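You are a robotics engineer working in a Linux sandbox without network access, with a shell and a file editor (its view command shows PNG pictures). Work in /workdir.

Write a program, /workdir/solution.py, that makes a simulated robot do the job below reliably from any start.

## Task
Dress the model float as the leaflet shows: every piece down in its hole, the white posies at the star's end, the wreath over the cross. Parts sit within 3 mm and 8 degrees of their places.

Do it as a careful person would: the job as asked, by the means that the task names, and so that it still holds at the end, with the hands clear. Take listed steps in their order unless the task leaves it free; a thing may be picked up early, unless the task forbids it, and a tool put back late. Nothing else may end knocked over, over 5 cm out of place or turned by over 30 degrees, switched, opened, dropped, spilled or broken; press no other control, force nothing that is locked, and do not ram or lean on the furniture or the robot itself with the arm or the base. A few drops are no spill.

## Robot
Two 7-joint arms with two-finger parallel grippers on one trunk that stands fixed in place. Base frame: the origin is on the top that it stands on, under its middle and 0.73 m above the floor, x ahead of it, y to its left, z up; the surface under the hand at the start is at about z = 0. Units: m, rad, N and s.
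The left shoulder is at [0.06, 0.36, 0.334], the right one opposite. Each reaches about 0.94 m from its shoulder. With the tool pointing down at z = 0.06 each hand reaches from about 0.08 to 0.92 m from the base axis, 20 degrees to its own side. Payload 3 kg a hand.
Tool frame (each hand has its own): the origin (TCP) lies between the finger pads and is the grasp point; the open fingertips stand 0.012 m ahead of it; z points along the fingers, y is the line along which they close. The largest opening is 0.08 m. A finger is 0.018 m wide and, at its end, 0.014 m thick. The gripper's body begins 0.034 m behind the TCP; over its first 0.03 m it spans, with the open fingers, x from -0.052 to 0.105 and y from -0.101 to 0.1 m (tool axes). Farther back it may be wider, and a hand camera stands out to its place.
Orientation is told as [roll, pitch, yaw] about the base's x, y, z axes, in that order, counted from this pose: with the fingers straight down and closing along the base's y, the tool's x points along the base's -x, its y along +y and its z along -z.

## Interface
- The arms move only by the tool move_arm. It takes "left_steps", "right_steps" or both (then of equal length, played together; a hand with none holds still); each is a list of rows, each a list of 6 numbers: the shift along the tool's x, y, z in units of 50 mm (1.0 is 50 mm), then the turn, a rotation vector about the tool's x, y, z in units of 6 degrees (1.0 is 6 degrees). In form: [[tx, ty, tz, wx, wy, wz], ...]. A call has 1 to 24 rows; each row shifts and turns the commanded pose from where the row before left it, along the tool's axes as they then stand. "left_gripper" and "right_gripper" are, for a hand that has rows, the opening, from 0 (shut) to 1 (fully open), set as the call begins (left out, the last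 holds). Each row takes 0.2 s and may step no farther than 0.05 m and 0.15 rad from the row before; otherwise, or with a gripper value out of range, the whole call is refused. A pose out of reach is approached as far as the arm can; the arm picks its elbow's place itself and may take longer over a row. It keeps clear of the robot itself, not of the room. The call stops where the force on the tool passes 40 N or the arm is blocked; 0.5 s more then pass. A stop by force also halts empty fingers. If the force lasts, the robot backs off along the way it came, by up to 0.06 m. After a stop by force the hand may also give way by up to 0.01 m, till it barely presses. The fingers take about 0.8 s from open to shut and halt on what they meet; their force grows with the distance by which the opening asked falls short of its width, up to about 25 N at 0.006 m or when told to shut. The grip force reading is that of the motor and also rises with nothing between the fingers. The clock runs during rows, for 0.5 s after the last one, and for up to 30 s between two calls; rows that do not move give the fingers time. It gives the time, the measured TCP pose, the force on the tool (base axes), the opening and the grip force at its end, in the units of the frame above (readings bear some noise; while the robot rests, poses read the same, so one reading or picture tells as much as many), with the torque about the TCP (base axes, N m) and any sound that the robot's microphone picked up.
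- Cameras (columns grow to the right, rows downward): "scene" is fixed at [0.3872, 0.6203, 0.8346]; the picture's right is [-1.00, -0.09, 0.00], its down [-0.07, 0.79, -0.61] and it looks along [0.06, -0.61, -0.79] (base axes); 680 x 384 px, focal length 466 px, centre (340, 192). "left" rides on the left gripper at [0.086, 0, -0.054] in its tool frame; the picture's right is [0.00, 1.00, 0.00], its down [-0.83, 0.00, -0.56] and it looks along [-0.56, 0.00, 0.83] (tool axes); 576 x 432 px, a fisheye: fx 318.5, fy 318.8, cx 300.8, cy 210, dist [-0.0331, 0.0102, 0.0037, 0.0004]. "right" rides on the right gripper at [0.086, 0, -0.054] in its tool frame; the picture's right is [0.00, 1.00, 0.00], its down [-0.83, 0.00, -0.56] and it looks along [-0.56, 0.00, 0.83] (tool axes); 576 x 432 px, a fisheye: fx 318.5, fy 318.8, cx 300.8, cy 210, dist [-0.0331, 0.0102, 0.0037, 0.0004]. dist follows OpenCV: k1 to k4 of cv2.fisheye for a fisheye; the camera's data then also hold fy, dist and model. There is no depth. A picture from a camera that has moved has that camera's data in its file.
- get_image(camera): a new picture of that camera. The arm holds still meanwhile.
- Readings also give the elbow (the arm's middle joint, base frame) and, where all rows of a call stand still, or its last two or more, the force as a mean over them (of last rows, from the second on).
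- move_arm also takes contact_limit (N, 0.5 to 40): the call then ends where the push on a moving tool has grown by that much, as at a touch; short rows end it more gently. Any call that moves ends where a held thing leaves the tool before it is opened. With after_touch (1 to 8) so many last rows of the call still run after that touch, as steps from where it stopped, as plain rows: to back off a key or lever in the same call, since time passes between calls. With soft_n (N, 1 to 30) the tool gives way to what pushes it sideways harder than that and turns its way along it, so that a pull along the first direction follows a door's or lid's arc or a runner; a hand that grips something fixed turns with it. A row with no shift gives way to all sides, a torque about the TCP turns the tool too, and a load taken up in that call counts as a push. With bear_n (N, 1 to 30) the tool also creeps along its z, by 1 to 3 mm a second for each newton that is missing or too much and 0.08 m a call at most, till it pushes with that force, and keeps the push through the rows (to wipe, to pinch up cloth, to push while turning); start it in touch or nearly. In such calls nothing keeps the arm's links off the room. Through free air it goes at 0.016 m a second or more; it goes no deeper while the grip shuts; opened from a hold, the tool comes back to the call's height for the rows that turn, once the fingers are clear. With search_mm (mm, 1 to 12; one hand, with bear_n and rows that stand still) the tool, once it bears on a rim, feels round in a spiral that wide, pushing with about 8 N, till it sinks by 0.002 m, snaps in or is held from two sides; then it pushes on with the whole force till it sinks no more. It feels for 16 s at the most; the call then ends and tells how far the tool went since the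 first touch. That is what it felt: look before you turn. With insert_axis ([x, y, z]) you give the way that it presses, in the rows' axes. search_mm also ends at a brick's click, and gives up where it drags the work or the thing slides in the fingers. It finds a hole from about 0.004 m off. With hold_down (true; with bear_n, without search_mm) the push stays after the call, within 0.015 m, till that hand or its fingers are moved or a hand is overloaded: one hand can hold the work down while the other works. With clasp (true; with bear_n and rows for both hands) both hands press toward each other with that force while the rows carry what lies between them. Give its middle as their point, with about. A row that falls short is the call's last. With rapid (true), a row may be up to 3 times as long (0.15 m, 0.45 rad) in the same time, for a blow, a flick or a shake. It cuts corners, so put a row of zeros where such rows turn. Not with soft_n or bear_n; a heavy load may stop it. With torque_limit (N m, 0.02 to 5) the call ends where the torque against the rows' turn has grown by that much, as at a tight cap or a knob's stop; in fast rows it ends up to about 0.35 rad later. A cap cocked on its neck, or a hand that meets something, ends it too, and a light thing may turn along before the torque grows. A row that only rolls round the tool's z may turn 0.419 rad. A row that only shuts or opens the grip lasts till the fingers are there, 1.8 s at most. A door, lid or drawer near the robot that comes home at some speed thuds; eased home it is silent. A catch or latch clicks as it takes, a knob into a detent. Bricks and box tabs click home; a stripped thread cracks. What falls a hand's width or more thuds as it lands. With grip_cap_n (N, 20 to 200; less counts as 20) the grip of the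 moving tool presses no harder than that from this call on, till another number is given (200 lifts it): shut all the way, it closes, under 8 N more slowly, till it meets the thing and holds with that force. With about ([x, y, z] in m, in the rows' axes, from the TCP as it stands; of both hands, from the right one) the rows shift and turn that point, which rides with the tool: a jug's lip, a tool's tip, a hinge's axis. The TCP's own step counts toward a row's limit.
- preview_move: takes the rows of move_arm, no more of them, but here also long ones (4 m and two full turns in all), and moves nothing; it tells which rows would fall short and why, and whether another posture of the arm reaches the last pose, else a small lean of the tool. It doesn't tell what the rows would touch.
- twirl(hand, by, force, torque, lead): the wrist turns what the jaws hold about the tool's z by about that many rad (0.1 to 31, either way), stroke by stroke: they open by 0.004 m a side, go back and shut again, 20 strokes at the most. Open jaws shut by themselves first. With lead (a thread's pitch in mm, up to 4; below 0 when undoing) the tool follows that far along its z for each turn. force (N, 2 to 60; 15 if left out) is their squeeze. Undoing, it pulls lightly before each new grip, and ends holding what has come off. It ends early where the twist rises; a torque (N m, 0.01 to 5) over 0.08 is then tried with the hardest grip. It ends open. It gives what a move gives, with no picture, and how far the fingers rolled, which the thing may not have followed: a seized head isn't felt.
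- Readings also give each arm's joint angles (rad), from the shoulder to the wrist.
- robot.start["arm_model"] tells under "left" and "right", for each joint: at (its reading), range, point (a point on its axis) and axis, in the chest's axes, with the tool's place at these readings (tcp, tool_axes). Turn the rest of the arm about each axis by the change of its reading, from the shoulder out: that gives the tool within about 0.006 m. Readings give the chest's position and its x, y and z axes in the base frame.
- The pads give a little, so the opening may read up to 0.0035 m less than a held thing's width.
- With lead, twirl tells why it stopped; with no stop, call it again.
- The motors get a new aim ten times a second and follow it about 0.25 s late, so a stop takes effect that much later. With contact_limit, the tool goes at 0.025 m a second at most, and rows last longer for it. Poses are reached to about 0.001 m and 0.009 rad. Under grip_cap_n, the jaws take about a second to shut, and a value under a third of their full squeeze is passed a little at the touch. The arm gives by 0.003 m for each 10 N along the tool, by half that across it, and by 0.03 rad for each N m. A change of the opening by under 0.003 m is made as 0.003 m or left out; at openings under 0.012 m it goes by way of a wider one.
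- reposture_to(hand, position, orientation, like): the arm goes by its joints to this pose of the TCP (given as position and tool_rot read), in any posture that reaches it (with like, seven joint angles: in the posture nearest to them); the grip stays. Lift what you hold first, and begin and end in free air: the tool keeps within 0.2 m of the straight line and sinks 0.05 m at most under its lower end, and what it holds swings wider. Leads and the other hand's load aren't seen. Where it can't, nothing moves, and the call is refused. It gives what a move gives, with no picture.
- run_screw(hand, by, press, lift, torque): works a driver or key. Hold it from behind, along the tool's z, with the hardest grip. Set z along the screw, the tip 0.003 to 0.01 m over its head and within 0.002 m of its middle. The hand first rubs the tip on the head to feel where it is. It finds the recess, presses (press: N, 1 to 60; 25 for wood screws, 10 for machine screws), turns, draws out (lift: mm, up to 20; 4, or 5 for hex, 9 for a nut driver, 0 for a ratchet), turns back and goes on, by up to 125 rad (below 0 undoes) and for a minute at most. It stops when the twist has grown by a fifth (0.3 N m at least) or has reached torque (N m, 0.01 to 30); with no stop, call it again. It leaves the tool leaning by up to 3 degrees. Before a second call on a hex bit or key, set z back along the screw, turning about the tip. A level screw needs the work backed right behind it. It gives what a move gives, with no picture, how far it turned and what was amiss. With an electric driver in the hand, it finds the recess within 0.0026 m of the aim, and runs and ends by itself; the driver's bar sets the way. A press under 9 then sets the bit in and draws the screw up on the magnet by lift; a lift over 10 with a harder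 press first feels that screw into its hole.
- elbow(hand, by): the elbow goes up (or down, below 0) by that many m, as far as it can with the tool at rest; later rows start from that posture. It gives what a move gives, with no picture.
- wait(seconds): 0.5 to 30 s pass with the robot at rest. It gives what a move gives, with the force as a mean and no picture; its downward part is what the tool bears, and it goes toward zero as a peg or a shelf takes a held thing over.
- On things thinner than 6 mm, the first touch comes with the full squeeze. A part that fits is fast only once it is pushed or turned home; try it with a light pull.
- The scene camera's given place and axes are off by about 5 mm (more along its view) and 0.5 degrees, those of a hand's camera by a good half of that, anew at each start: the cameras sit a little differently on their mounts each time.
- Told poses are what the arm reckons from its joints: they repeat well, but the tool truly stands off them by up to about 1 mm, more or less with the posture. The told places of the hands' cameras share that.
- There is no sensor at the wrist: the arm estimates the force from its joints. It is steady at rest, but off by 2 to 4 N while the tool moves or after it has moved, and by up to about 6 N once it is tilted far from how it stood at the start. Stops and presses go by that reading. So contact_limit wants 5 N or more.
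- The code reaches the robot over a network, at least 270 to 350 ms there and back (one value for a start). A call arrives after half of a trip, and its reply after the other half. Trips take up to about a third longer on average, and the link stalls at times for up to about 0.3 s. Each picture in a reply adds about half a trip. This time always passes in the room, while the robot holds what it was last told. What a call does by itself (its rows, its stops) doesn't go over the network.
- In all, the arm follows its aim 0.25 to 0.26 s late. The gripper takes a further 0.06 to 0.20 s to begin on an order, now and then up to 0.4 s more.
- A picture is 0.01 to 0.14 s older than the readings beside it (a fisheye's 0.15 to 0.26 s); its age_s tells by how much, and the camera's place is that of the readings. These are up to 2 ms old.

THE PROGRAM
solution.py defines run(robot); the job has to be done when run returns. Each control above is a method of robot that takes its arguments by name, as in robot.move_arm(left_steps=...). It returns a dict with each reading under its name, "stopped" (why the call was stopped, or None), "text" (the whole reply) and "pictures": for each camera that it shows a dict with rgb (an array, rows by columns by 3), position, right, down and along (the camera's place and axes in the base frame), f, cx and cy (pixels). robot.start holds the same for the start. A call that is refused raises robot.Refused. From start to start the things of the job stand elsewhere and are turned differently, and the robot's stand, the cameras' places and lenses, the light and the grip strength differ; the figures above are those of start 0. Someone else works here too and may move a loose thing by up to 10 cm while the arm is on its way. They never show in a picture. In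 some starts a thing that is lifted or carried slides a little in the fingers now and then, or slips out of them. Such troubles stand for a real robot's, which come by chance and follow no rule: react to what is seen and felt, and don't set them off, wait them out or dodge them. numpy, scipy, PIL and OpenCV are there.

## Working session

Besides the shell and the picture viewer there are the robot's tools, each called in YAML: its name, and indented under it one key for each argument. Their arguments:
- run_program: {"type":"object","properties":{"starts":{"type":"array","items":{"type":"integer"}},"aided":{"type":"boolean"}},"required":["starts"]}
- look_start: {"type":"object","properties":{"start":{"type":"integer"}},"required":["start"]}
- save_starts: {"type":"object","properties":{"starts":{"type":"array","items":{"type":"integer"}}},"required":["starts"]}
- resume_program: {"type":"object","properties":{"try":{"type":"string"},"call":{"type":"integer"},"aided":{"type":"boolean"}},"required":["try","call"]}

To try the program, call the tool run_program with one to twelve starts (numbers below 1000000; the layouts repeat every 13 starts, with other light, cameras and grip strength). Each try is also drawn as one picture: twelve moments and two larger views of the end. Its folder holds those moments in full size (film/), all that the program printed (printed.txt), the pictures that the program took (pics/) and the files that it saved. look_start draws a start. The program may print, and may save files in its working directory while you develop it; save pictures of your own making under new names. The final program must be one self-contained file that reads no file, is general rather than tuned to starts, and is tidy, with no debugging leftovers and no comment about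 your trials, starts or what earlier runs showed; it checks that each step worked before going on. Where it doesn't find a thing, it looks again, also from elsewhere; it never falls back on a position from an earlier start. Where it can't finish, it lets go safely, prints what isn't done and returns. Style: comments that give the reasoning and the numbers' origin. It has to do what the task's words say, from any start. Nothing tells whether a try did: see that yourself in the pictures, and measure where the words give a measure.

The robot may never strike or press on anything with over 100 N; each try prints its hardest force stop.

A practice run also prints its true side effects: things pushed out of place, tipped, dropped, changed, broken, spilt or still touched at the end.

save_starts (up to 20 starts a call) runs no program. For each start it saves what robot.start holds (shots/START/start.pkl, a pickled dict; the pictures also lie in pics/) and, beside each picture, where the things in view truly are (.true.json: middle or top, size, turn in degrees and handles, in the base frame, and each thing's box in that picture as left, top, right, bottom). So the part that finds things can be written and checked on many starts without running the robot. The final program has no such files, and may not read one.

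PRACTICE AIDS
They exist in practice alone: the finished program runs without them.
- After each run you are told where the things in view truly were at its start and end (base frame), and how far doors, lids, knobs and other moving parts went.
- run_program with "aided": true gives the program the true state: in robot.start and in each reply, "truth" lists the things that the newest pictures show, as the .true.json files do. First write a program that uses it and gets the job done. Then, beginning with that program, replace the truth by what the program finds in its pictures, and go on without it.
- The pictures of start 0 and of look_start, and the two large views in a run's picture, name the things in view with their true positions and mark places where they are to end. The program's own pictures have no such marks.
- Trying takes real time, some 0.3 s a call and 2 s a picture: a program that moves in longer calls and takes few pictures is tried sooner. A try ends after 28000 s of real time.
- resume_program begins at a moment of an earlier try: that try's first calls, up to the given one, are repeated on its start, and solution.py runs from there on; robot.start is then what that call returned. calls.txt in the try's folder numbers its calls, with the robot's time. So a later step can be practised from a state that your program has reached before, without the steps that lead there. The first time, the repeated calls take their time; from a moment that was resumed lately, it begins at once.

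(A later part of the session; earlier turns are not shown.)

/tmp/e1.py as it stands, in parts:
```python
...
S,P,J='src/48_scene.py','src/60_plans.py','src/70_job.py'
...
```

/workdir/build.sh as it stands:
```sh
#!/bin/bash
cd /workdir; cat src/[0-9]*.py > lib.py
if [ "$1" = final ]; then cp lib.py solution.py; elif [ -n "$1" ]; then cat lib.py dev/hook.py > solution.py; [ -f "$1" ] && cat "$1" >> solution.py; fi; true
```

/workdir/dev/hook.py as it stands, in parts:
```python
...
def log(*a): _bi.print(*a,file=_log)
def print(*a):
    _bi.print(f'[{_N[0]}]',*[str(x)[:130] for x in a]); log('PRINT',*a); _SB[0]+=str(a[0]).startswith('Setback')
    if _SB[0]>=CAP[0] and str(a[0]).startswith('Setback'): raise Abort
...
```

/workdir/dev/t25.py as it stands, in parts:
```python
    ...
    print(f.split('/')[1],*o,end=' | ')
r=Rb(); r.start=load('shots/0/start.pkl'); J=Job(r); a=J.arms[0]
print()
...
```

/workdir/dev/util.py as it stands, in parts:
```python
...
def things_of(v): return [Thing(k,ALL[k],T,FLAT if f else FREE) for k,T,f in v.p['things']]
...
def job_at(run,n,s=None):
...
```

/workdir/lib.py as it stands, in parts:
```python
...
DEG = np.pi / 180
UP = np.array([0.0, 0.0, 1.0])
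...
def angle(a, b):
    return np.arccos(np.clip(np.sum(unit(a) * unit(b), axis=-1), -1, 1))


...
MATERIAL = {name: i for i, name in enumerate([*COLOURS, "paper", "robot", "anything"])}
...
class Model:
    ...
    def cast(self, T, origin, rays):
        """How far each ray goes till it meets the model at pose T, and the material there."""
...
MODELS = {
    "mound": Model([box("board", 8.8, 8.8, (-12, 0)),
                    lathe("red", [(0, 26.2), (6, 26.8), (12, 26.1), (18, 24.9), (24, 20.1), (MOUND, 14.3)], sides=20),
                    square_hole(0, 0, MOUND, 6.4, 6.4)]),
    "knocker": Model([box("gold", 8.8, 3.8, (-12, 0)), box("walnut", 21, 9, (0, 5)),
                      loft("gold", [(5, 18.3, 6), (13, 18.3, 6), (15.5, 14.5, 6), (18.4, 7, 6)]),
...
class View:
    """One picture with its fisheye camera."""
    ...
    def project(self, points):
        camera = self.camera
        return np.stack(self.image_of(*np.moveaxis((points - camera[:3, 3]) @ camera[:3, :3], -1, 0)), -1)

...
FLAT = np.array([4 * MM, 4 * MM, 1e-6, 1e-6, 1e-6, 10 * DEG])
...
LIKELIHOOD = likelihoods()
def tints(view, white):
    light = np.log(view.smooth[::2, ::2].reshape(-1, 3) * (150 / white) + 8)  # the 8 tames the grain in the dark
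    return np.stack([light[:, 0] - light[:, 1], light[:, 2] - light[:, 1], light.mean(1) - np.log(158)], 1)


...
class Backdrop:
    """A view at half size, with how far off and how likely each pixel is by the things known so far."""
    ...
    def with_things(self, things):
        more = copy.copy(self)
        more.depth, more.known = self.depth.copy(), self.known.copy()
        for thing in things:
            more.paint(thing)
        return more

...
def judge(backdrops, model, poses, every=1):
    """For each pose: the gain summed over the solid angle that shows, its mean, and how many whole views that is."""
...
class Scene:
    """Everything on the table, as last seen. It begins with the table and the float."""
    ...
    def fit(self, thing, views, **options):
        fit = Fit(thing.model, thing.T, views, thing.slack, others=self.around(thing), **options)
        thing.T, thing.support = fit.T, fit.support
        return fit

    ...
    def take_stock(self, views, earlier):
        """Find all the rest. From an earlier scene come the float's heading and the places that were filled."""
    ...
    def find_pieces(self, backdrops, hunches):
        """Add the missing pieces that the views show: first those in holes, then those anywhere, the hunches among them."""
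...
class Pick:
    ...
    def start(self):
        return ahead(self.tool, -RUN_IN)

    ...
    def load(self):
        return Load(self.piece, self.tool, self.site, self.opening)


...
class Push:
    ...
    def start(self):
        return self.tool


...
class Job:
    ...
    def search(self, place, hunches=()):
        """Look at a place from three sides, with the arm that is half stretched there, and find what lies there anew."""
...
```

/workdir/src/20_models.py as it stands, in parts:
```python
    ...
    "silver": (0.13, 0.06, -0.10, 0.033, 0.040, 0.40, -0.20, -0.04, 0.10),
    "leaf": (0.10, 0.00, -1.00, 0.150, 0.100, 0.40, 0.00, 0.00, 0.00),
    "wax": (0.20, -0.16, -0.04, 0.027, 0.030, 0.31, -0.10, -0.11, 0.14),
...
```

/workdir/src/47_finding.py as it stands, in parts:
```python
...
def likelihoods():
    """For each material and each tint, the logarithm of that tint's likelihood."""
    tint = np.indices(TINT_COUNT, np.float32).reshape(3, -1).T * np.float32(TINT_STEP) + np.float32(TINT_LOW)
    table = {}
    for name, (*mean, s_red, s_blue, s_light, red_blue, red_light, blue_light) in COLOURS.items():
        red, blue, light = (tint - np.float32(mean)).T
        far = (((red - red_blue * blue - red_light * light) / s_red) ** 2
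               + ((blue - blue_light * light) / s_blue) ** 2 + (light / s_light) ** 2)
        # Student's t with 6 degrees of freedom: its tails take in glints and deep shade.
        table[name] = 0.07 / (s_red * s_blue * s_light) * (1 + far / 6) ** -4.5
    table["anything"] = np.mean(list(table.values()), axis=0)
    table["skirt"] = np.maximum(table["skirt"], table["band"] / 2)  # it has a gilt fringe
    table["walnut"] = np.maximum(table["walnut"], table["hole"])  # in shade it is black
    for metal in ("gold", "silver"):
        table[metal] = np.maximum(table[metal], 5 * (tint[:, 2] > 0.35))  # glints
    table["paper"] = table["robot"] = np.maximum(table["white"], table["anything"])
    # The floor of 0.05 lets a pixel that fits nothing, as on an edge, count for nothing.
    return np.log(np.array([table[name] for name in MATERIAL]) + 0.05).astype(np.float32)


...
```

```bash
cd /workdir && export OMP_NUM_THREADS=1 OPENBLAS_NUM_THREADS=1 && cat > dev/y9.py <<'E'
from dev.util import *
import re
NAMES=list(MATERIAL); cases=[]
for d in sorted(glob.glob('runs/01[7-9]_*')+glob.glob('runs/02[0-2]_*')):
    run=d.split('/')[1]; L=open(d+'/log.txt').read().split('\n'); on=False
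    for l in L:
        if l.startswith('> '): on=l.startswith(('> take <','> push <')) and ('ptilt0>' not in l); kind=re.search(r'<(?:PUSH )?([a-z ]+) \[',l)[1] if on else None; k=0
        m=re.search(r'look \w+ v(\d+)',l)
        if on and m:
            k+=1
            if k==1: cases.append((run,int(m[1]),kind))
res={}
for run,n,kind in cases:
    try: J,v=job_at(run,n); nx=things_of(rv(run,n+1))
    except Exception as e: continue
    S=J.scene; m=MODELS[kind]
    ps=[t for t in nx if t.kind==kind and t.T[2,2]<.9]
    if not ps: continue
    p=min(ps,key=lambda t:np.linalg.norm(v.project(t.centre)-(300,210)))
    B=Backdrop(v,S.table,[t for t in S.things if np.linalg.norm(t.centre-p.centre)>.012])
    mean=judge([B],m,p.T[None])[1][0]; res.setdefault(kind,[]).append(mean)
    if kind=='lantern':
        d,mat=m.cast(p.T,v.eye,B.rays); t=tints(v,v.white); s=(d<B.depth)&(mat==MATERIAL['silver'])
        s=cv2.erode(s.reshape(216,288).astype(np.uint8),np.ones((2,2))).ravel()>0
        if s.sum()>20: print(run,n,(p.centre*1e3).round(),'mean %.2f'%mean,np.median(t[s],0),t[s].std(0))
for k,r in res.items(): print(k,len(r),np.percentile(r,[0,10,25,50,90]))
E
python -m dev.y9; ls /tmp/prep*.pkl /tmp/found*.pkl 2>/dev/null | wc -l; cat dev/f3.py | head -40
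```

```text
017_start19 167 [252.  19.  42.] mean 2.27 [ 0.14  0.06 -0.32] [0.06 0.22 0.35]
017_start23 161 [128. 222.  11.] mean 1.77 [ 0.1   0.05 -0.31] [0.08 0.09 0.37]
017_start23 168 [ 61. 168.  12.] mean 1.48 [ 0.08  0.03 -0.26] [0.06 0.05 0.21]
017_start35 95 [118. 206.  11.] mean 1.20 [ 0.1   0.03 -0.3 ] [0.07 0.05 0.28]
017_start35 184 [ 90. 177.   9.] mean 0.89 [ 0.06  0.02 -0.26] [0.07 0.06 0.25]
017_start35 202 [ 42. 120.  12.] mean 0.55 [ 0.05  0.02 -0.27] [0.07 0.07 0.22]
017_start35 217 [ 42. 120.  12.] mean 0.73 [ 0.06  0.03 -0.29] [0.05 0.04 0.26]
018_start19 37 [252.  18.  42.] mean 2.28 [ 0.13  0.07 -0.11] [0.07 0.24 0.43]
018_start19 174 [ 549. -442.   16.] mean 1.21 [ 0.06  0.01 -0.33] [0.06 0.06 0.18]
018_start25 279 [119. 205.  16.] mean 1.81 [ 0.11  0.05 -0.04] [0.08 0.07 0.38]
018_start25 288 [ 58. 180.  15.] mean 0.86 [ 0.07  0.03 -0.17] [0.04 0.05 0.21]
018_start26 136 [252. 102.  32.] mean 1.80 [ 0.15  0.03 -0.27] [0.05 0.07 0.23]
018_start31 219 [106. 231.  16.] mean 1.27 [ 0.08  0.06 -0.08] [0.06 0.05 0.17]
018_start31 239 [102. 241.  17.] mean 1.70 [ 0.1   0.07 -0.08] [0.04 0.05 0.19]
018_start35 135 [123. 205.  18.] mean 0.93 [ 0.11 -0.02 -0.6 ] [0.12 0.15 0.55]
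018_start35 164 [ 90. 212.  16.] mean 0.66 [ 0.09  0.05 -0.09] [0.07 0.09 0.24]
018_start35 168 [ 89. 212.  15.] mean 1.25 [ 0.09  0.05 -0.11] [0.07 0.08 0.24]
018_start35 172 [ 89. 212.  15.] mean 0.79 [ 0.06  0.02 -0.24] [0.05 0.04 0.16]
018_start35 197 [ 91. 212.  15.] mean 1.19 [ 0.09  0.05 -0.23] [0.05 0.05 0.24]
018_start35 201 [ 89. 212.  15.] mean 1.54 [ 0.09  0.04 -0.23] [0.06 0.05 0.24]
019_start52 136 [252. 102.  33.] mean 1.43 [ 0.15  0.02 -0.28] [0.09 0.18 0.23]
019_start54 160 [112. 220.  13.] mean 0.73 [ 0.1   0.02 -0.15] [0.11 0.17 0.23]
019_start55 185 [213. 325.  13.] mean 1.52 [ 0.1   0.05 -0.27] [0.06 0.07 0.39]
019_start56 148 [ 455. -160.   45.] mean 2.10 [ 0.14  0.08 -0.18] [0.03 0.05 0.39]
019_start57 152 [106. 230.  13.] mean 1.73 [ 0.1   0.05 -0.24] [0.08 0.12 0.25]
020_start58 37 [252.  18.  41.] mean 2.40 [ 0.13  0.05 -0.29] [0.07 0.25 0.36]
020_start58 170 [ 550. -439.   13.] mean 1.26 [ 0.1   0.05 -0.26] [0.05 0.05 0.23]
020_start61 75 [118. 207.  13.] mean 1.76 [ 0.13  0.02 -0.1 ] [0.09 0.18 0.37]
020_start61 270 [ 56. 161.  13.] mean 0.70 [ 0.08  0.03 -0.18] [0.05 0.05 0.21]
020_start62 195 [127. 219.  13.] mean 1.47 [ 0.1   0.03 -0.21] [0.06 0.07 0.29]
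020_start62 200 [ 55. 192.  12.] mean 0.80 [ 0.07  0.03 -0.24] [0.04 0.06 0.22]
020_start62 203 [ 56. 192.  13.] mean 0.91 [ 0.06  0.01 -0.14] [0.05 0.05 0.2 ]
020_start62 206 [ 56. 192.  12.] mean 1.09 [ 0.08  0.03 -0.16] [0.04 0.06 0.2 ]
020_start64 200 [121. 206.  13.] mean 1.59 [ 0.1   0.02 -0.25] [0.06 0.06 0.35]
020_start64 206 [101. 206.  13.] mean 1.35 [ 0.09  0.01 -0.19] [0.06 0.06 0.26]
020_start64 214 [ 464. -424.   13.] mean 0.99 [ 0.09  0.03 -0.34] [0.07 0.07 0.23]
021_start67 158 [110. 219.  13.] mean 0.51 [ 0.07  0.01 -0.18] [0.06 0.05 0.26]
021_start67 173 [ 524. -414.   13.] mean 0.82 [ 0.09  0.04 -0.31] [0.05 0.05 0.23]
021_start71 196 [252.  18.  42.] mean 1.69 [ 0.14  0.04 -0.28] [0.08 0.15 0.28]
021_start74 82 [119. 204.  13.] mean 1.87 [ 0.13  0.02 -0.15] [0.07 0.07 0.38]
021_start74 148 [ 527. -441.   13.] mean 1.22 [ 0.09  0.05 -0.37] [0.05 0.04 0.25]
021_start74 156 [ 63. 166.  13.] mean 1.32 [ 0.1   0.05 -0.27] [0.05 0.05 0.3 ]
021_start74 173 [ 61. 164.  13.] mean 1.27 [ 0.09  0.03 -0.15] [0.06 0.05 0.25]
021_start74 180 [ 533. -444.   13.] mean 1.34 [ 0.1   0.05 -0.27] [0.04 0.05 0.26]
021_start75 194 [128. 221.  14.] mean 1.84 [ 0.1   0.06 -0.17] [0.06 0.06 0.35]
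021_start75 201 [ 52. 171.  13.] mean 1.69 [ 0.1   0.05 -0.2 ] [0.05 0.05 0.24]
021_start77 180 [120. 204.  14.] mean 1.94 [ 0.13  0.06 -0.11] [0.08 0.08 0.51]
021_start77 188 [ 67. 194.  13.] mean 1.22 [ 0.09  0.04 -0.24] [0.05 0.06 0.23]
022_start80 161 [111. 219.  13.] mean 0.78 [ 0.08  0.01 -0.29] [0.06 0.05 0.31]
022_start80 164 [111. 219.  13.] mean 0.93 [ 0.07  0.03 -0.19] [0.05 0.06 0.28]
022_start80 238 [ 68. 181.  16.] mean 0.05 [ 0.07  0.01 -0.26] [0.07 0.09 0.22]
022_start80 271 [ 26. 150.  13.] mean 0.28 [ 0.03  0.01 -0.2 ] [0.06 0.05 0.23]
022_start83 175 [107. 230.  13.] mean 0.93 [ 0.09  0.05 -0.18] [0.1  0.19 0.21]
022_start84 155 [252.  18.  41.] mean 1.58 [ 0.15  0.03 -0.33] [0.08 0.19 0.28]
022_start87 102 [119. 208.  13.] mean 1.71 [ 0.1   0.05 -0.1 ] [0.09 0.14 0.35]
022_start87 200 [ 53. 172.  15.] mean 0.92 [ 0.08  0.04 -0.16] [0.05 0.05 0.24]
022_start88 174 [ 466. -497.   13.] mean 1.21 [ 0.1   0.04 -0.38] [0.05 0.04 0.26]
022_start88 182 [128. 221.  14.] mean 1.35 [ 0.1   0.05 -0.15] [0.07 0.06 0.35]
022_start88 190 [ 65. 163.  10.] mean 1.20 [ 0.08  0.02 -0.27] [0.08 0.1  0.29]
022_start90 197 [119. 203.  13.] mean 1.78 [ 0.12  0.05 -0.24] [0.08 0.09 0.36]
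022_start90 203 [ 87. 236.  13.] mean 1.02 [ 0.09  0.04 -0.26] [0.05 0.05 0.23]
022_start90 205 [ 87. 237.  13.] mean 1.25 [ 0.09  0.05 -0.23] [0.04 0.05 0.23]
022_start90 207 [ 87. 238.  13.] mean 1.41 [ 0.09  0.04 -0.35] [0.04 0.05 0.23]
022_start90 209 [ 87. 237.  13.] mean 1.12 [ 0.09  0.05 -0.24] [0.04 0.05 0.22]
022_start90 226 [ 87. 237.  12.] mean 1.33 [ 0.09  0.04 -0.38] [0.04 0.05 0.23]
022_start90 229 [ 87. 236.  13.] mean 1.07 [ 0.07  0.02 -0.26] [0.04 0.04 0.2 ]
022_start90 247 [ 87. 237.  13.] mean 0.98 [ 0.09  0.04 -0.26] [0.04 0.05 0.22]
022_start90 249 [ 87. 238.  13.] mean 1.14 [ 0.09  0.05 -0.22] [0.04 0.05 0.22]
022_start90 266 [ 87. 238.  13.] mean 1.03 [ 0.09  0.04 -0.31] [0.04 0.05 0.22]
022_start90 268 [ 87. 238.  13.] mean 0.88 [ 0.09  0.04 -0.28] [0.04 0.05 0.22]
022_start90 270 [ 87. 237.  13.] mean 0.79 [ 0.09  0.05 -0.22] [0.05 0.05 0.23]
022_start90 272 [ 87. 238.  13.] mean 0.84 [ 0.09  0.05 -0.19] [0.04 0.05 0.22]
022_start90 289 [ 87. 237.  13.] mean 1.26 [ 0.09  0.04 -0.27] [0.04 0.05 0.22]
022_start90 291 [ 87. 238.  13.] mean 1.19 [ 0.09  0.05 -0.13] [0.04 0.05 0.22]
022_start90 293 [ 87. 238.  13.] mean 1.26 [ 0.09  0.04 -0.24] [0.04 0.05 0.22]
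022_start90 295 [ 87. 238.  13.] mean 1.32 [ 0.09  0.04 -0.35] [0.04 0.05 0.22]
022_start90 312 [ 86. 237.  13.] mean 1.60 [ 0.08  0.03 -0.25] [0.04 0.05 0.23]
022_start90 316 [ 86. 237.  13.] mean 1.06 [ 0.09  0.05 -0.22] [0.04 0.05 0.22]
022_start90 319 [ 86. 236.  13.] mean 1.27 [ 0.09  0.05 -0.23] [0.04 0.05 0.23]
022_start90 323 [ 86. 237.  13.] mean 1.22 [ 0.09  0.04 -0.31] [0.04 0.05 0.23]
022_start90 409 [ 87. 237.  13.] mean 1.37 [ 0.09  0.04 -0.25] [0.05 0.05 0.23]
022_start90 411 [ 87. 237.  13.] mean 1.40 [ 0.09  0.04 -0.25] [0.04 0.05 0.22]
022_start90 413 [ 87. 237.  13.] mean 1.51 [ 0.09  0.04 -0.2 ] [0.04 0.05 0.23]
022_start90 415 [ 87. 237.  13.] mean 1.49 [ 0.09  0.04 -0.25] [0.04 0.05 0.23]
candlestick 38 [2.27 2.41 2.58 2.67 2.81]
pink posy 47 [2.43 2.46 2.49 2.55 2.66]
white posy 43 [2.36 2.51 2.6  2.67 2.75]
taper 10 [2.05 2.25 2.45 2.81 2.93]
knocker 48 [1.26 1.44 1.68 2.43 2.71]
lantern 88 [0.   0.73 0.93 1.25 1.82]
mound 8 [2.12 2.22 2.34 2.4  2.44]
cross 1 [2.57 2.57 2.57 2.57 2.57]
26
# rebuild scenes offline from the saved surveys: python -m dev.f3 v|q starts
from dev.util import *
import sys
def arms_of(s):
    r=Rb(); r.start=load(f'shots/{s}/start.pkl'); J=Job(r); return J
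def report(s,S,verbose=True):
    TR=[t for t in truth(s) if t['name'] in KIND]; used=set(); out=[]
    for p in S.loose:
        d=[np.linalg.norm(p.centre-t['centre']) for t in TR]; k=int(np.argmin(d)); t=TR[k]
        tilt=np.degrees(angle(p.T[:3,2],UP))
        if d[k]<.02: used.add(k); e=(p.centre-t['centre'])*1e3; bad=KIND[t['name']]!=p.kind or np.abs(e).max()>3 or abs(tilt-t['tilt'])>8; x=f"{'**' if bad else ''} {KIND[t['name']]} {e.round(1)} tilt{t['tilt']}"
        else: x='(no truth)'; bad=tilt>8
        if verbose or bad or p.slack is FREE: print('  %-12s'%p.kind,(p.centre*1e3).round(),'tilt %.0f'%tilt,'FREE' if p.slack is FREE else '','%.2f'%p.support,x)
    print(s,'missing',{k:S.missing(k) for k in MODELS if S.missing(k)},'unmatched truth',[(t['name'],t['centre']) for k,t in enumerate(TR) if k not in used],'lowest',np.sort([p.support for p in S.loose])[:3])
def build(s):
    J=arms_of(s); VV={}
    for a in J.arms:
        VV[a]=[mkview(f,a.side,a.mount) for f in sorted(glob.glob(f'{SURV[s]}/{a.side[0]}[0-5].pkl'))]
        a.white[:]=table_colour(VV[a])
        for v in VV[a]: v.white=a.white
    V=[v for a in J.arms for v in VV[a]]; S=Scene(V,J.arms)
    for a in J.arms[::-1]: calibrate(S.float,VV[a],a.mount)
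    S.take_stock(V,None); return S,V
def save(s,S):
    pickle.dump((S.table,[(t.kind,t.T,t.slack is FLAT) for t in S.things]),open(f'dev/scene{s}.pkl','wb'))
def job_of(s):
    J=arms_of(s); table,th=load(f'dev/scene{s}.pkl'); th=[Thing(k,ALL[k],T,FLAT if f else FREE) for k,T,f in th]
    S=Scene.__new__(Scene); S.arms=J.arms; g=lambda k:[t for t in th if t.kind==k]
    S.stand,S.float,S.boards,S.leaflet=g('stand')[0],g('float')[0],g('board'),(g('leaflet')+[None])[0]
    S.table=table; S.loose=[t for t in th if t.kind in MODELS]; S.seated={}; J.scene=S
    for a in J.arms:
        put(a,a.forward(home(a)[None])[0][0],home(a))
    return J
def put(a,T,q):
    a.readings[a.side+'_position']=T[:3,3]; a.readings[a.side+'_tool_rot']=Rotation.from_matrix(T[:3,:3]@FINGERS_DOWN).as_euler('xyz'); a.readings[a.side+'_joint angles']=q
STARTS=[0,1,2,3,4,5,6,7,8,22,10,11,12]
if __name__=='__main__':
  for s in list(map(int,sys.argv[2:])) or STARTS:
    t0=time.process_time(); S,V=build(s); print('t %.1f'%(time.process_time()-t0),end=' '); report(s,S,sys.argv[1]=='v'); save(s,S)
```

```bash
cd /workdir && export OMP_NUM_THREADS=1 OPENBLAS_NUM_THREADS=1 && python - <<'E'
from dev.sub import *
sub('src/20_models.py','''    "leaf": (0.10''','''    "mirroring": (0.07, 0.03, -0.23, 0.027, 0.028, 0.27, 0.00, 0.00, 0.00),
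    "leaf": (0.10''')
sub('src/47_finding.py','''    for metal in ("gold", "silver"):''','''    table["silver"] = np.maximum(table["silver"], table["mirroring"])  # lying, it mirrors the table
    for metal in ("gold", "silver"):''')
E
./build.sh && sed -i 's/if s.sum()>20: print/if s.sum()>20 and mean<1.3: print/' dev/y9.py && python -m dev.y9 && python -m dev.y7 | grep -E 'seeds|rate [1-9]' | cut -c1-150; mkdir -p bak/scenes && cp dev/scene*.pkl bak/scenes/ && timeout 500 python -m dev.f3 q 2>&1 | cut -c1-170
```

```text
017_start35 184 [ 90. 177.   9.] mean 1.28 [ 0.06  0.02 -0.26] [0.07 0.06 0.25]
017_start35 202 [ 42. 120.  12.] mean 0.95 [ 0.05  0.02 -0.27] [0.07 0.07 0.22]
017_start35 217 [ 42. 120.  12.] mean 1.04 [ 0.06  0.03 -0.29] [0.05 0.04 0.26]
018_start35 135 [123. 205.  18.] mean 1.10 [ 0.11 -0.02 -0.6 ] [0.12 0.15 0.55]
018_start35 164 [ 90. 212.  16.] mean 1.04 [ 0.09  0.05 -0.09] [0.07 0.09 0.24]
018_start35 172 [ 89. 212.  15.] mean 1.16 [ 0.06  0.02 -0.24] [0.05 0.04 0.16]
019_start54 160 [112. 220.  13.] mean 1.25 [ 0.1   0.02 -0.15] [0.11 0.17 0.23]
020_start61 270 [ 56. 161.  13.] mean 1.00 [ 0.08  0.03 -0.18] [0.05 0.05 0.21]
020_start62 200 [ 55. 192.  12.] mean 1.23 [ 0.07  0.03 -0.24] [0.04 0.06 0.22]
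021_start67 158 [110. 219.  13.] mean 0.80 [ 0.07  0.01 -0.18] [0.06 0.05 0.26]
022_start80 161 [111. 219.  13.] mean 1.11 [ 0.08  0.01 -0.29] [0.06 0.05 0.31]
022_start80 238 [ 68. 181.  16.] mean 0.53 [ 0.07  0.01 -0.26] [0.07 0.09 0.22]
022_start80 271 [ 26. 150.  13.] mean 0.54 [ 0.03  0.01 -0.2 ] [0.06 0.05 0.23]
022_start87 200 [ 53. 172.  15.] mean 1.26 [ 0.08  0.04 -0.16] [0.05 0.05 0.24]
candlestick 38 [2.27 2.41 2.58 2.67 2.81]
pink posy 47 [2.43 2.47 2.5  2.57 2.68]
white posy 43 [2.36 2.54 2.62 2.67 2.77]
taper 10 [2.05 2.25 2.45 2.81 2.93]
knocker 48 [1.26 1.44 1.68 2.43 2.71]
lantern 88 [0.   1.08 1.4  1.61 2.15]
mound 8 [2.12 2.22 2.34 2.4  2.44]
cross 1 [2.57 2.57 2.57 2.57 2.57]
silver seeds [array([ 42., 174.,  24.]), array([ 60., 192.,  12.]), array([ 78., 186.,  30.]), array([ 90., 198.,   6.]), array([ 60., 162.,   6.]), a
amber seeds [array([ 54., 174.,  24.]), array([ 72., 174.,   6.]), array([ 60., 138., 192.]), array([ 18., 114., 234.]), array([ 36., 162., 246.]), ar
silver seeds [array([  6., 132.,   6.]), array([ 24., 126.,  24.]), array([ 30., 156.,  12.]), array([ 42., 180.,  12.]), array([108., -12.,  30.]), a
amber seeds [array([ 12., 138.,   6.]), array([ 30., 144.,  24.]), array([  6., 162., 264.]), array([ 18., 150., 240.]), array([ 36., 138., 210.]), ar
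t 10.2   lantern      [252. 101.  33.] tilt 88  0.55 (no truth)
0 missing {} unmatched truth [] lowest [0.52 0.53 0.55]
t 10.9   candlestick  [252.  33.  11.] tilt 94  0.47 (no truth)
1 missing {} unmatched truth [] lowest [0.47 0.51 0.56]
t 13.1   lantern      [112. 220.  13.] tilt 88  0.56 (no truth)
  candlestick  [150. 277.  11.] tilt 94  0.53 (no truth)
2 missing {} unmatched truth [] lowest [0.45 0.53 0.53]
t 11.6   lantern      [212. 325.  13.] tilt 88  0.59 (no truth)
3 missing {} unmatched truth [] lowest [0.56 0.59 0.61]
t 12.1   lantern      [ 455. -160.   46.] tilt 31 FREE 0.66 ** lantern [-1.3  1.4  4.7] tilt30
4 missing {} unmatched truth [] lowest [0.47 0.51 0.56]
t 12.1   lantern      [107. 230.  13.] tilt 88  0.61 (no truth)
5 missing {} unmatched truth [] lowest [0.49 0.59 0.61]
t 13.2   white posy   [300.  73.  28.] tilt 47 FREE 0.77  white posy [0.3 0.9 0.6] tilt47
6 missing {'lantern': 1} unmatched truth [] lowest [0.56 0.57 0.6 ]
t 9.6 7 missing {} unmatched truth [] lowest [0.54 0.54 0.6 ]
t 11.7   mound        [ 58. 168.  22.] tilt 34  0.77 (no truth)
  pink posy    [ 654. -295.   18.] tilt 103 FREE 0.73  pink posy [-0.4  0.3 -0.6] tilt103
8 missing {} unmatched truth [] lowest [0.49 0.56 0.56]
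t 9.9   lantern      [119. 206.  13.] tilt 88  0.58 (no truth)
  candlestick  [130. 263.  11.] tilt 94  0.68 (no truth)
22 missing {} unmatched truth [] lowest [0.57 0.58 0.58]
t 11.5   lantern      [128. 221.  13.] tilt 88  0.59 (no truth)
  lantern      [ 462. -163.   52.] tilt 24 FREE 0.68 ** lantern [-0.2  0.8  4.5] tilt24
10 missing {} unmatched truth [] lowest [0.58 0.59 0.61]
t 9.9   candlestick  [146. 265.  11.] tilt 94  0.66 (no truth)
11 missing {} unmatched truth [] lowest [0.52 0.55 0.56]
t 12.6   lantern      [119. 204.  13.] tilt 88  0.60 (no truth)
  lantern      [ 577. -212.   58.] tilt 0 FREE 0.58 ** lantern [ 0.  -0.5  4. ] tilt0
  candlestick  [170. 293.  11.] tilt 94  0.62 (no truth)
12 missing {} unmatched truth [] lowest [0.51 0.52 0.58]
```

```bash
cd /workdir && export OMP_NUM_THREADS=1 OPENBLAS_NUM_THREADS=1 && cp bak/scenes/*.pkl dev/ && python -m dev.y8 | cut -c1-130 && cat > dev/y10.py <<'E'
from dev.util import *
import lib,sys
L0=LIKELIHOOD.copy(); si,ti=MATERIAL['silver'],MATERIAL['table']
CASES=[('022_start80',[169,170,171],(68,181)),('022_start80',[172,173,174],(68,181)),('022_start80',[243,244,245],(26,150)),('022_start90',[200,201,202],(87,237))]
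import re
# all searches of recent runs that aim within 6 cm of a lantern that is later taken lying
for share in (0,.1,.3,.6):
    LIKELIHOOD[si]=np.log(np.maximum(np.exp(L0[si]),np.exp(L0[ti])*share))
    for run,ns,xy in CASES:
        out=[]
        for rep in range(2):
            J,v=job_at(run,ns[-1]); S=J.scene; S.loose=[p for p in S.loose if p.kind!='lantern']
            B=[Backdrop(rv(run,n),S.table,S.things) for n in ns]; B0=[b.with_things([]) for b in B]; S.find_pieces(B,[])
            out+=['%s %s%s s%.2f m%.2f'%((p.centre*1e3).round(),p.T[:3,2].round(1),'' if p.slack is FLAT else 'FREE',p.support,judge(B0,p.model,p.T[None])[1][0]) for p in S.loose if p.kind=='lantern'] or ['-']
        print(share,run,ns[0],out,flush=True)
E
python -m dev.y10
```

```text
022_start80 169 amber n274 [ 0.45 -0.69 -0.46] gain 2.14 silver n312 [ 0.05  0.   -0.23] gain 0.53 table [-0.02  0.   -0.06] white
022_start80 170 amber n242 [ 0.39 -0.38 -0.46] gain 2.09 silver n318 [ 0.05  0.01 -0.34] gain 0.57 table [-0.02  0.   -0.16] white
022_start80 171 amber n277 [ 0.43 -0.49 -0.6 ] gain 1.90 silver n378 [ 0.09  0.02 -0.25] gain 1.63 table [-0.01  0.01  0.09] white
022_start90 200 amber n229 [ 0.44 -0.5  -0.62] gain 2.43 silver n289 [ 0.08  0.03 -0.39] gain 1.90 table [-0.01 -0.01 -0.29] white
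022_start90 201 amber n157 [ 0.47 -0.59 -0.45] gain 2.49 silver n261 [ 0.08  0.03 -0.18] gain 1.69 table [-0.01  0.   -0.01] white
022_start90 202 amber n288 [ 0.5  -0.69 -0.6 ] gain 2.02 silver n322 [ 0.08  0.02 -0.25] gain 1.63 table [-0.01  0.   -0.02] white
0 022_start80 169 ['[ 67. 181.  12.] [-0.8 -0.6 -0. ]FREE s0.52 m1.09', '[ 66. 180.  13.] [-0.8 -0.6  0. ] s0.51 m1.09']
0 022_start80 172 ['-', '[ 66. 180.  13.] [-0.8 -0.6  0. ] s0.57 m1.13']
0 022_start80 243 ['[ 25. 151.  16.] [-0.5 -0.9 -0.1]FREE s0.45 m1.28', '[ 26. 150.  13.] [-0.5 -0.9 -0. ]FREE s0.49 m1.20']
0 022_start90 200 ['[ 87. 238.  13.] [0.7 0.7 0. ] s0.43 m1.81', '[ 87. 237.  13.] [0.7 0.7 0. ] s0.45 m1.93']
0.1 022_start80 169 ['[ 68. 181.  13.] [-0.8 -0.6  0. ] s0.51 m1.13', '[ 66. 180.  13.] [-0.8 -0.6  0. ] s0.50 m1.30']
0.1 022_start80 172 ['[ 66. 180.  13.] [-0.8 -0.6  0. ] s0.57 m1.22', '[ 66. 180.  13.] [-0.8 -0.6  0. ] s0.57 m1.25']
0.1 022_start80 243 ['[ 26. 152.  12.] [-0.5 -0.9  0. ]FREE s0.50 m1.24', '[ 26. 152.  12.] [-0.5 -0.9  0. ]FREE s0.51 m1.28']
0.1 022_start90 200 ['[ 86. 236.  13.] [0.7 0.7 0. ] s0.46 m1.76', '[ 87. 238.  13.] [0.7 0.7 0. ] s0.45 m1.85']
0.3 022_start80 169 ['[ 66. 180.  13.] [-0.8 -0.6  0. ] s0.51 m1.40', '[ 66. 180.  13.] [-0.8 -0.6  0. ] s0.51 m1.39']
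0.3 022_start80 172 ['[ 66. 180.  13.] [-0.8 -0.6  0. ] s0.57 m1.48', '[ 66. 180.  13.] [-0.8 -0.6  0. ] s0.57 m1.36']
0.3 022_start80 243 ['[ 26. 152.  13.] [-0.5 -0.9  0. ] s0.49 m1.19', '[ 24. 150.  13.] [-0.5 -0.9  0. ] s0.46 m1.21']
0.3 022_start90 200 ['[ 87. 237.  13.] [0.7 0.7 0. ] s0.43 m2.07', '[ 85. 236.  13.] [0.7 0.7 0. ] s0.47 m1.97']
0.6 022_start80 169 ['[ 66. 180.  13.] [-0.8 -0.6  0. ] s0.51 m1.69', '[ 66. 180.  13.] [-0.8 -0.6  0. ] s0.51 m1.55']
0.6 022_start80 172 ['[ 66. 180.  13.] [-0.8 -0.6  0. ] s0.57 m1.77', '[ 66. 180.  13.] [-0.8 -0.6  0. ] s0.57 m1.60']
0.6 022_start80 243 ['[ 27. 149.  13.] [-0.5 -0.9  0. ] s0.43 m1.57', '[ 25. 151.  13.] [-0.5 -0.9 -0.1]FREE s0.49 m1.79']
0.6 022_start90 200 ['[ 87. 237.  13.] [0.7 0.7 0. ] s0.44 m2.15', '[ 86. 236.  13.] [0.7 0.7 0. ] s0.46 m1.99']
```

```bash
cd /workdir && export OMP_NUM_THREADS=1 OPENBLAS_NUM_THREADS=1 && python - <<'E'
from dev.sub import *
sub('src/47_finding.py','''np.maximum(table["silver"], table["mirroring"])  # lying, it mirrors the table''','''np.max([table["silver"], table["mirroring"], table["table"] / 3], axis=0)  # lying, it mirrors the table''')
E
./build.sh; cat dev/resurvey.py; cat > dev/y11.py <<'E'
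# first surveys of recent runs, offline; compares with the scene that the run settled on
from dev.util import *
import sys,re
def redo(run):
    L=open(f'runs/{run}/log.txt').read(); n_end=int(re.findall(r'look \w+ v(\d+)',L[:L.index('> take')])[-1])+1
    n_sweep=len(re.findall(r'look \w+ v(\d+)',L[:L.index('> tune')]))
    ref=rv(run,n_end); want=[t for t in things_of(ref) if t.kind in MODELS]
    cal={}
    for n in range(n_sweep+1,n_end+1): v=rv(run,n); cal[v.side]=(v.p['mount'],v.p['white'])
    V=[]
    for n in range(1,n_sweep+1):
        v=rv(run,n); p=v.p; V.append(View(p,cal[v.side][0],cal[v.side][1],v.tool,v.opening,v.robot_parts))
    r=Rb(); r.start=load('shots/0/start.pkl'); J=Job(r); S=Scene(V,J.arms); S.fit(S.float,V,spreads=(6,4,2,1)); S.take_stock(V,None)
    ok=lambda a,b:a.kind==b.kind and np.linalg.norm(a.centre-b.centre)<.006 and (a.T[:3,2]@b.T[:3,2]>.9)
    d=lambda p:'%s%s tilt%.0f'%(p.kind,(p.centre*1e3).round(),angle(p.T[:3,2],UP)/DEG)
    print(run,'wrong',[d(p)+' s%.2f'%p.support for p in S.loose if not any(ok(p,t) for t in want)],'missed',[d(t) for t in want if not any(ok(p,t) for p in S.loose)],flush=True)
for run in sys.argv[1:]: redo(run)
E
timeout 570 python -m dev.y11 $(ls runs | grep -E '^02[0-2]_') 2>&1 | cut -c1-230
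```

```text
# python -m dev.resurvey run.. : the first survey of a run again, offline
from dev.util import *
import sys
def again(run,plot=False,gain=None):
    last=rv(run,30); J,_=job_at(run,30,0)
    V=[rv(run,n) for n in range(1,13)]; M={}
    for n in range(19,200):
        v=rv(run,n); M.setdefault(v.side,v)
        if len(M)==2: break
    for v in V:
        v.mount=M[v.side].mount if v.side in M else v.mount
        if gain: v.rgb=np.clip(v.rgb*gain,0,255).astype(np.uint8); v.smooth=cv2.GaussianBlur(v.rgb.astype(np.float32),(0,0),.6)
    for side in('left','right'):
        w=table_colour([v for v in V if v.side==side])
        for v in V:
            if v.side==side: v.white=w
    for a in J.arms: a.load=None
    S=Scene(V,J.arms); S.fit(S.float,V,spreads=(6,4,2,1)); B=S.take_stock(V,None)
    print(run,gain,'boards',len(S.boards),'leaflet',S.leaflet is not None,'missing',{k:S.missing(k) for k in MODELS if S.missing(k)},'odd',[(p.kind,(p.centre*1e3).round().tolist(),p.slack is FLAT) for p in S.loose if p.T[2,2]<.99],flush=True)
    if plot:
        g=np.moveaxis(np.mgrid[1.0:-0.3:-0.04,0.8:-0.8:-0.02],0,-1)
        for r in S.table.inside_by(g): print(''.join('#' if x>0 else '.' for x in r))
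    return S,V,B
if __name__=='__main__':
    for run in sys.argv[1:]:
        run,_,g=run.partition('x'); again(run,len(sys.argv)==2,float(g) if g else None)
020_start58 wrong [] missed []
020_start59 wrong [] missed []
020_start60 wrong [] missed []
020_start61 wrong [] missed []
020_start62 wrong [] missed []
020_start63 wrong [] missed []
020_start64 wrong [] missed []
021_start67 wrong [] missed []
021_start70 wrong [] missed []
021_start71 wrong ['white posy[299.  74.  31.] tilt37 s0.60'] missed ['white posy[303.  69.  28.] tilt129']
021_start73 wrong ['mound[ 58. 169.  22.] tilt34 s0.84', 'pink posy[ 654. -295.   12.] tilt85 s0.56'] missed ['mound[ 58. 168.  21.] tilt0', 'pink posy[ 654. -294.   19.] tilt102']
021_start74 wrong [] missed []
021_start75 wrong [] missed []
021_start77 wrong [] missed []
022_start80 wrong [] missed []
022_start83 wrong [] missed []
022_start84 wrong ['white posy[306.  64.  12.] tilt85 s0.61'] missed ['white posy[300.  72.  25.] tilt49']
022_start86 wrong [] missed []
022_start87 wrong [] missed []
022_start88 wrong [] missed []
022_start90 wrong [] missed []
```

```bash
cd /workdir; wc -l src/*; cat build.sh
```

```text
    95 src/10_geometry.py
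   224 src/20_models.py
   238 src/30_seeing.py
   133 src/45_clearance.py
   204 src/47_finding.py
   278 src/48_scene.py
   199 src/50_arms.py
   477 src/60_plans.py
   541 src/70_job.py
  2389 total
#!/bin/bash
cd /workdir; cat src/[0-9]*.py > lib.py
if [ "$1" = final ]; then cp lib.py solution.py; elif [ -n "$1" ]; then cat lib.py dev/hook.py > solution.py; [ -f "$1" ] && cat "$1" >> solution.py; fi; true
```

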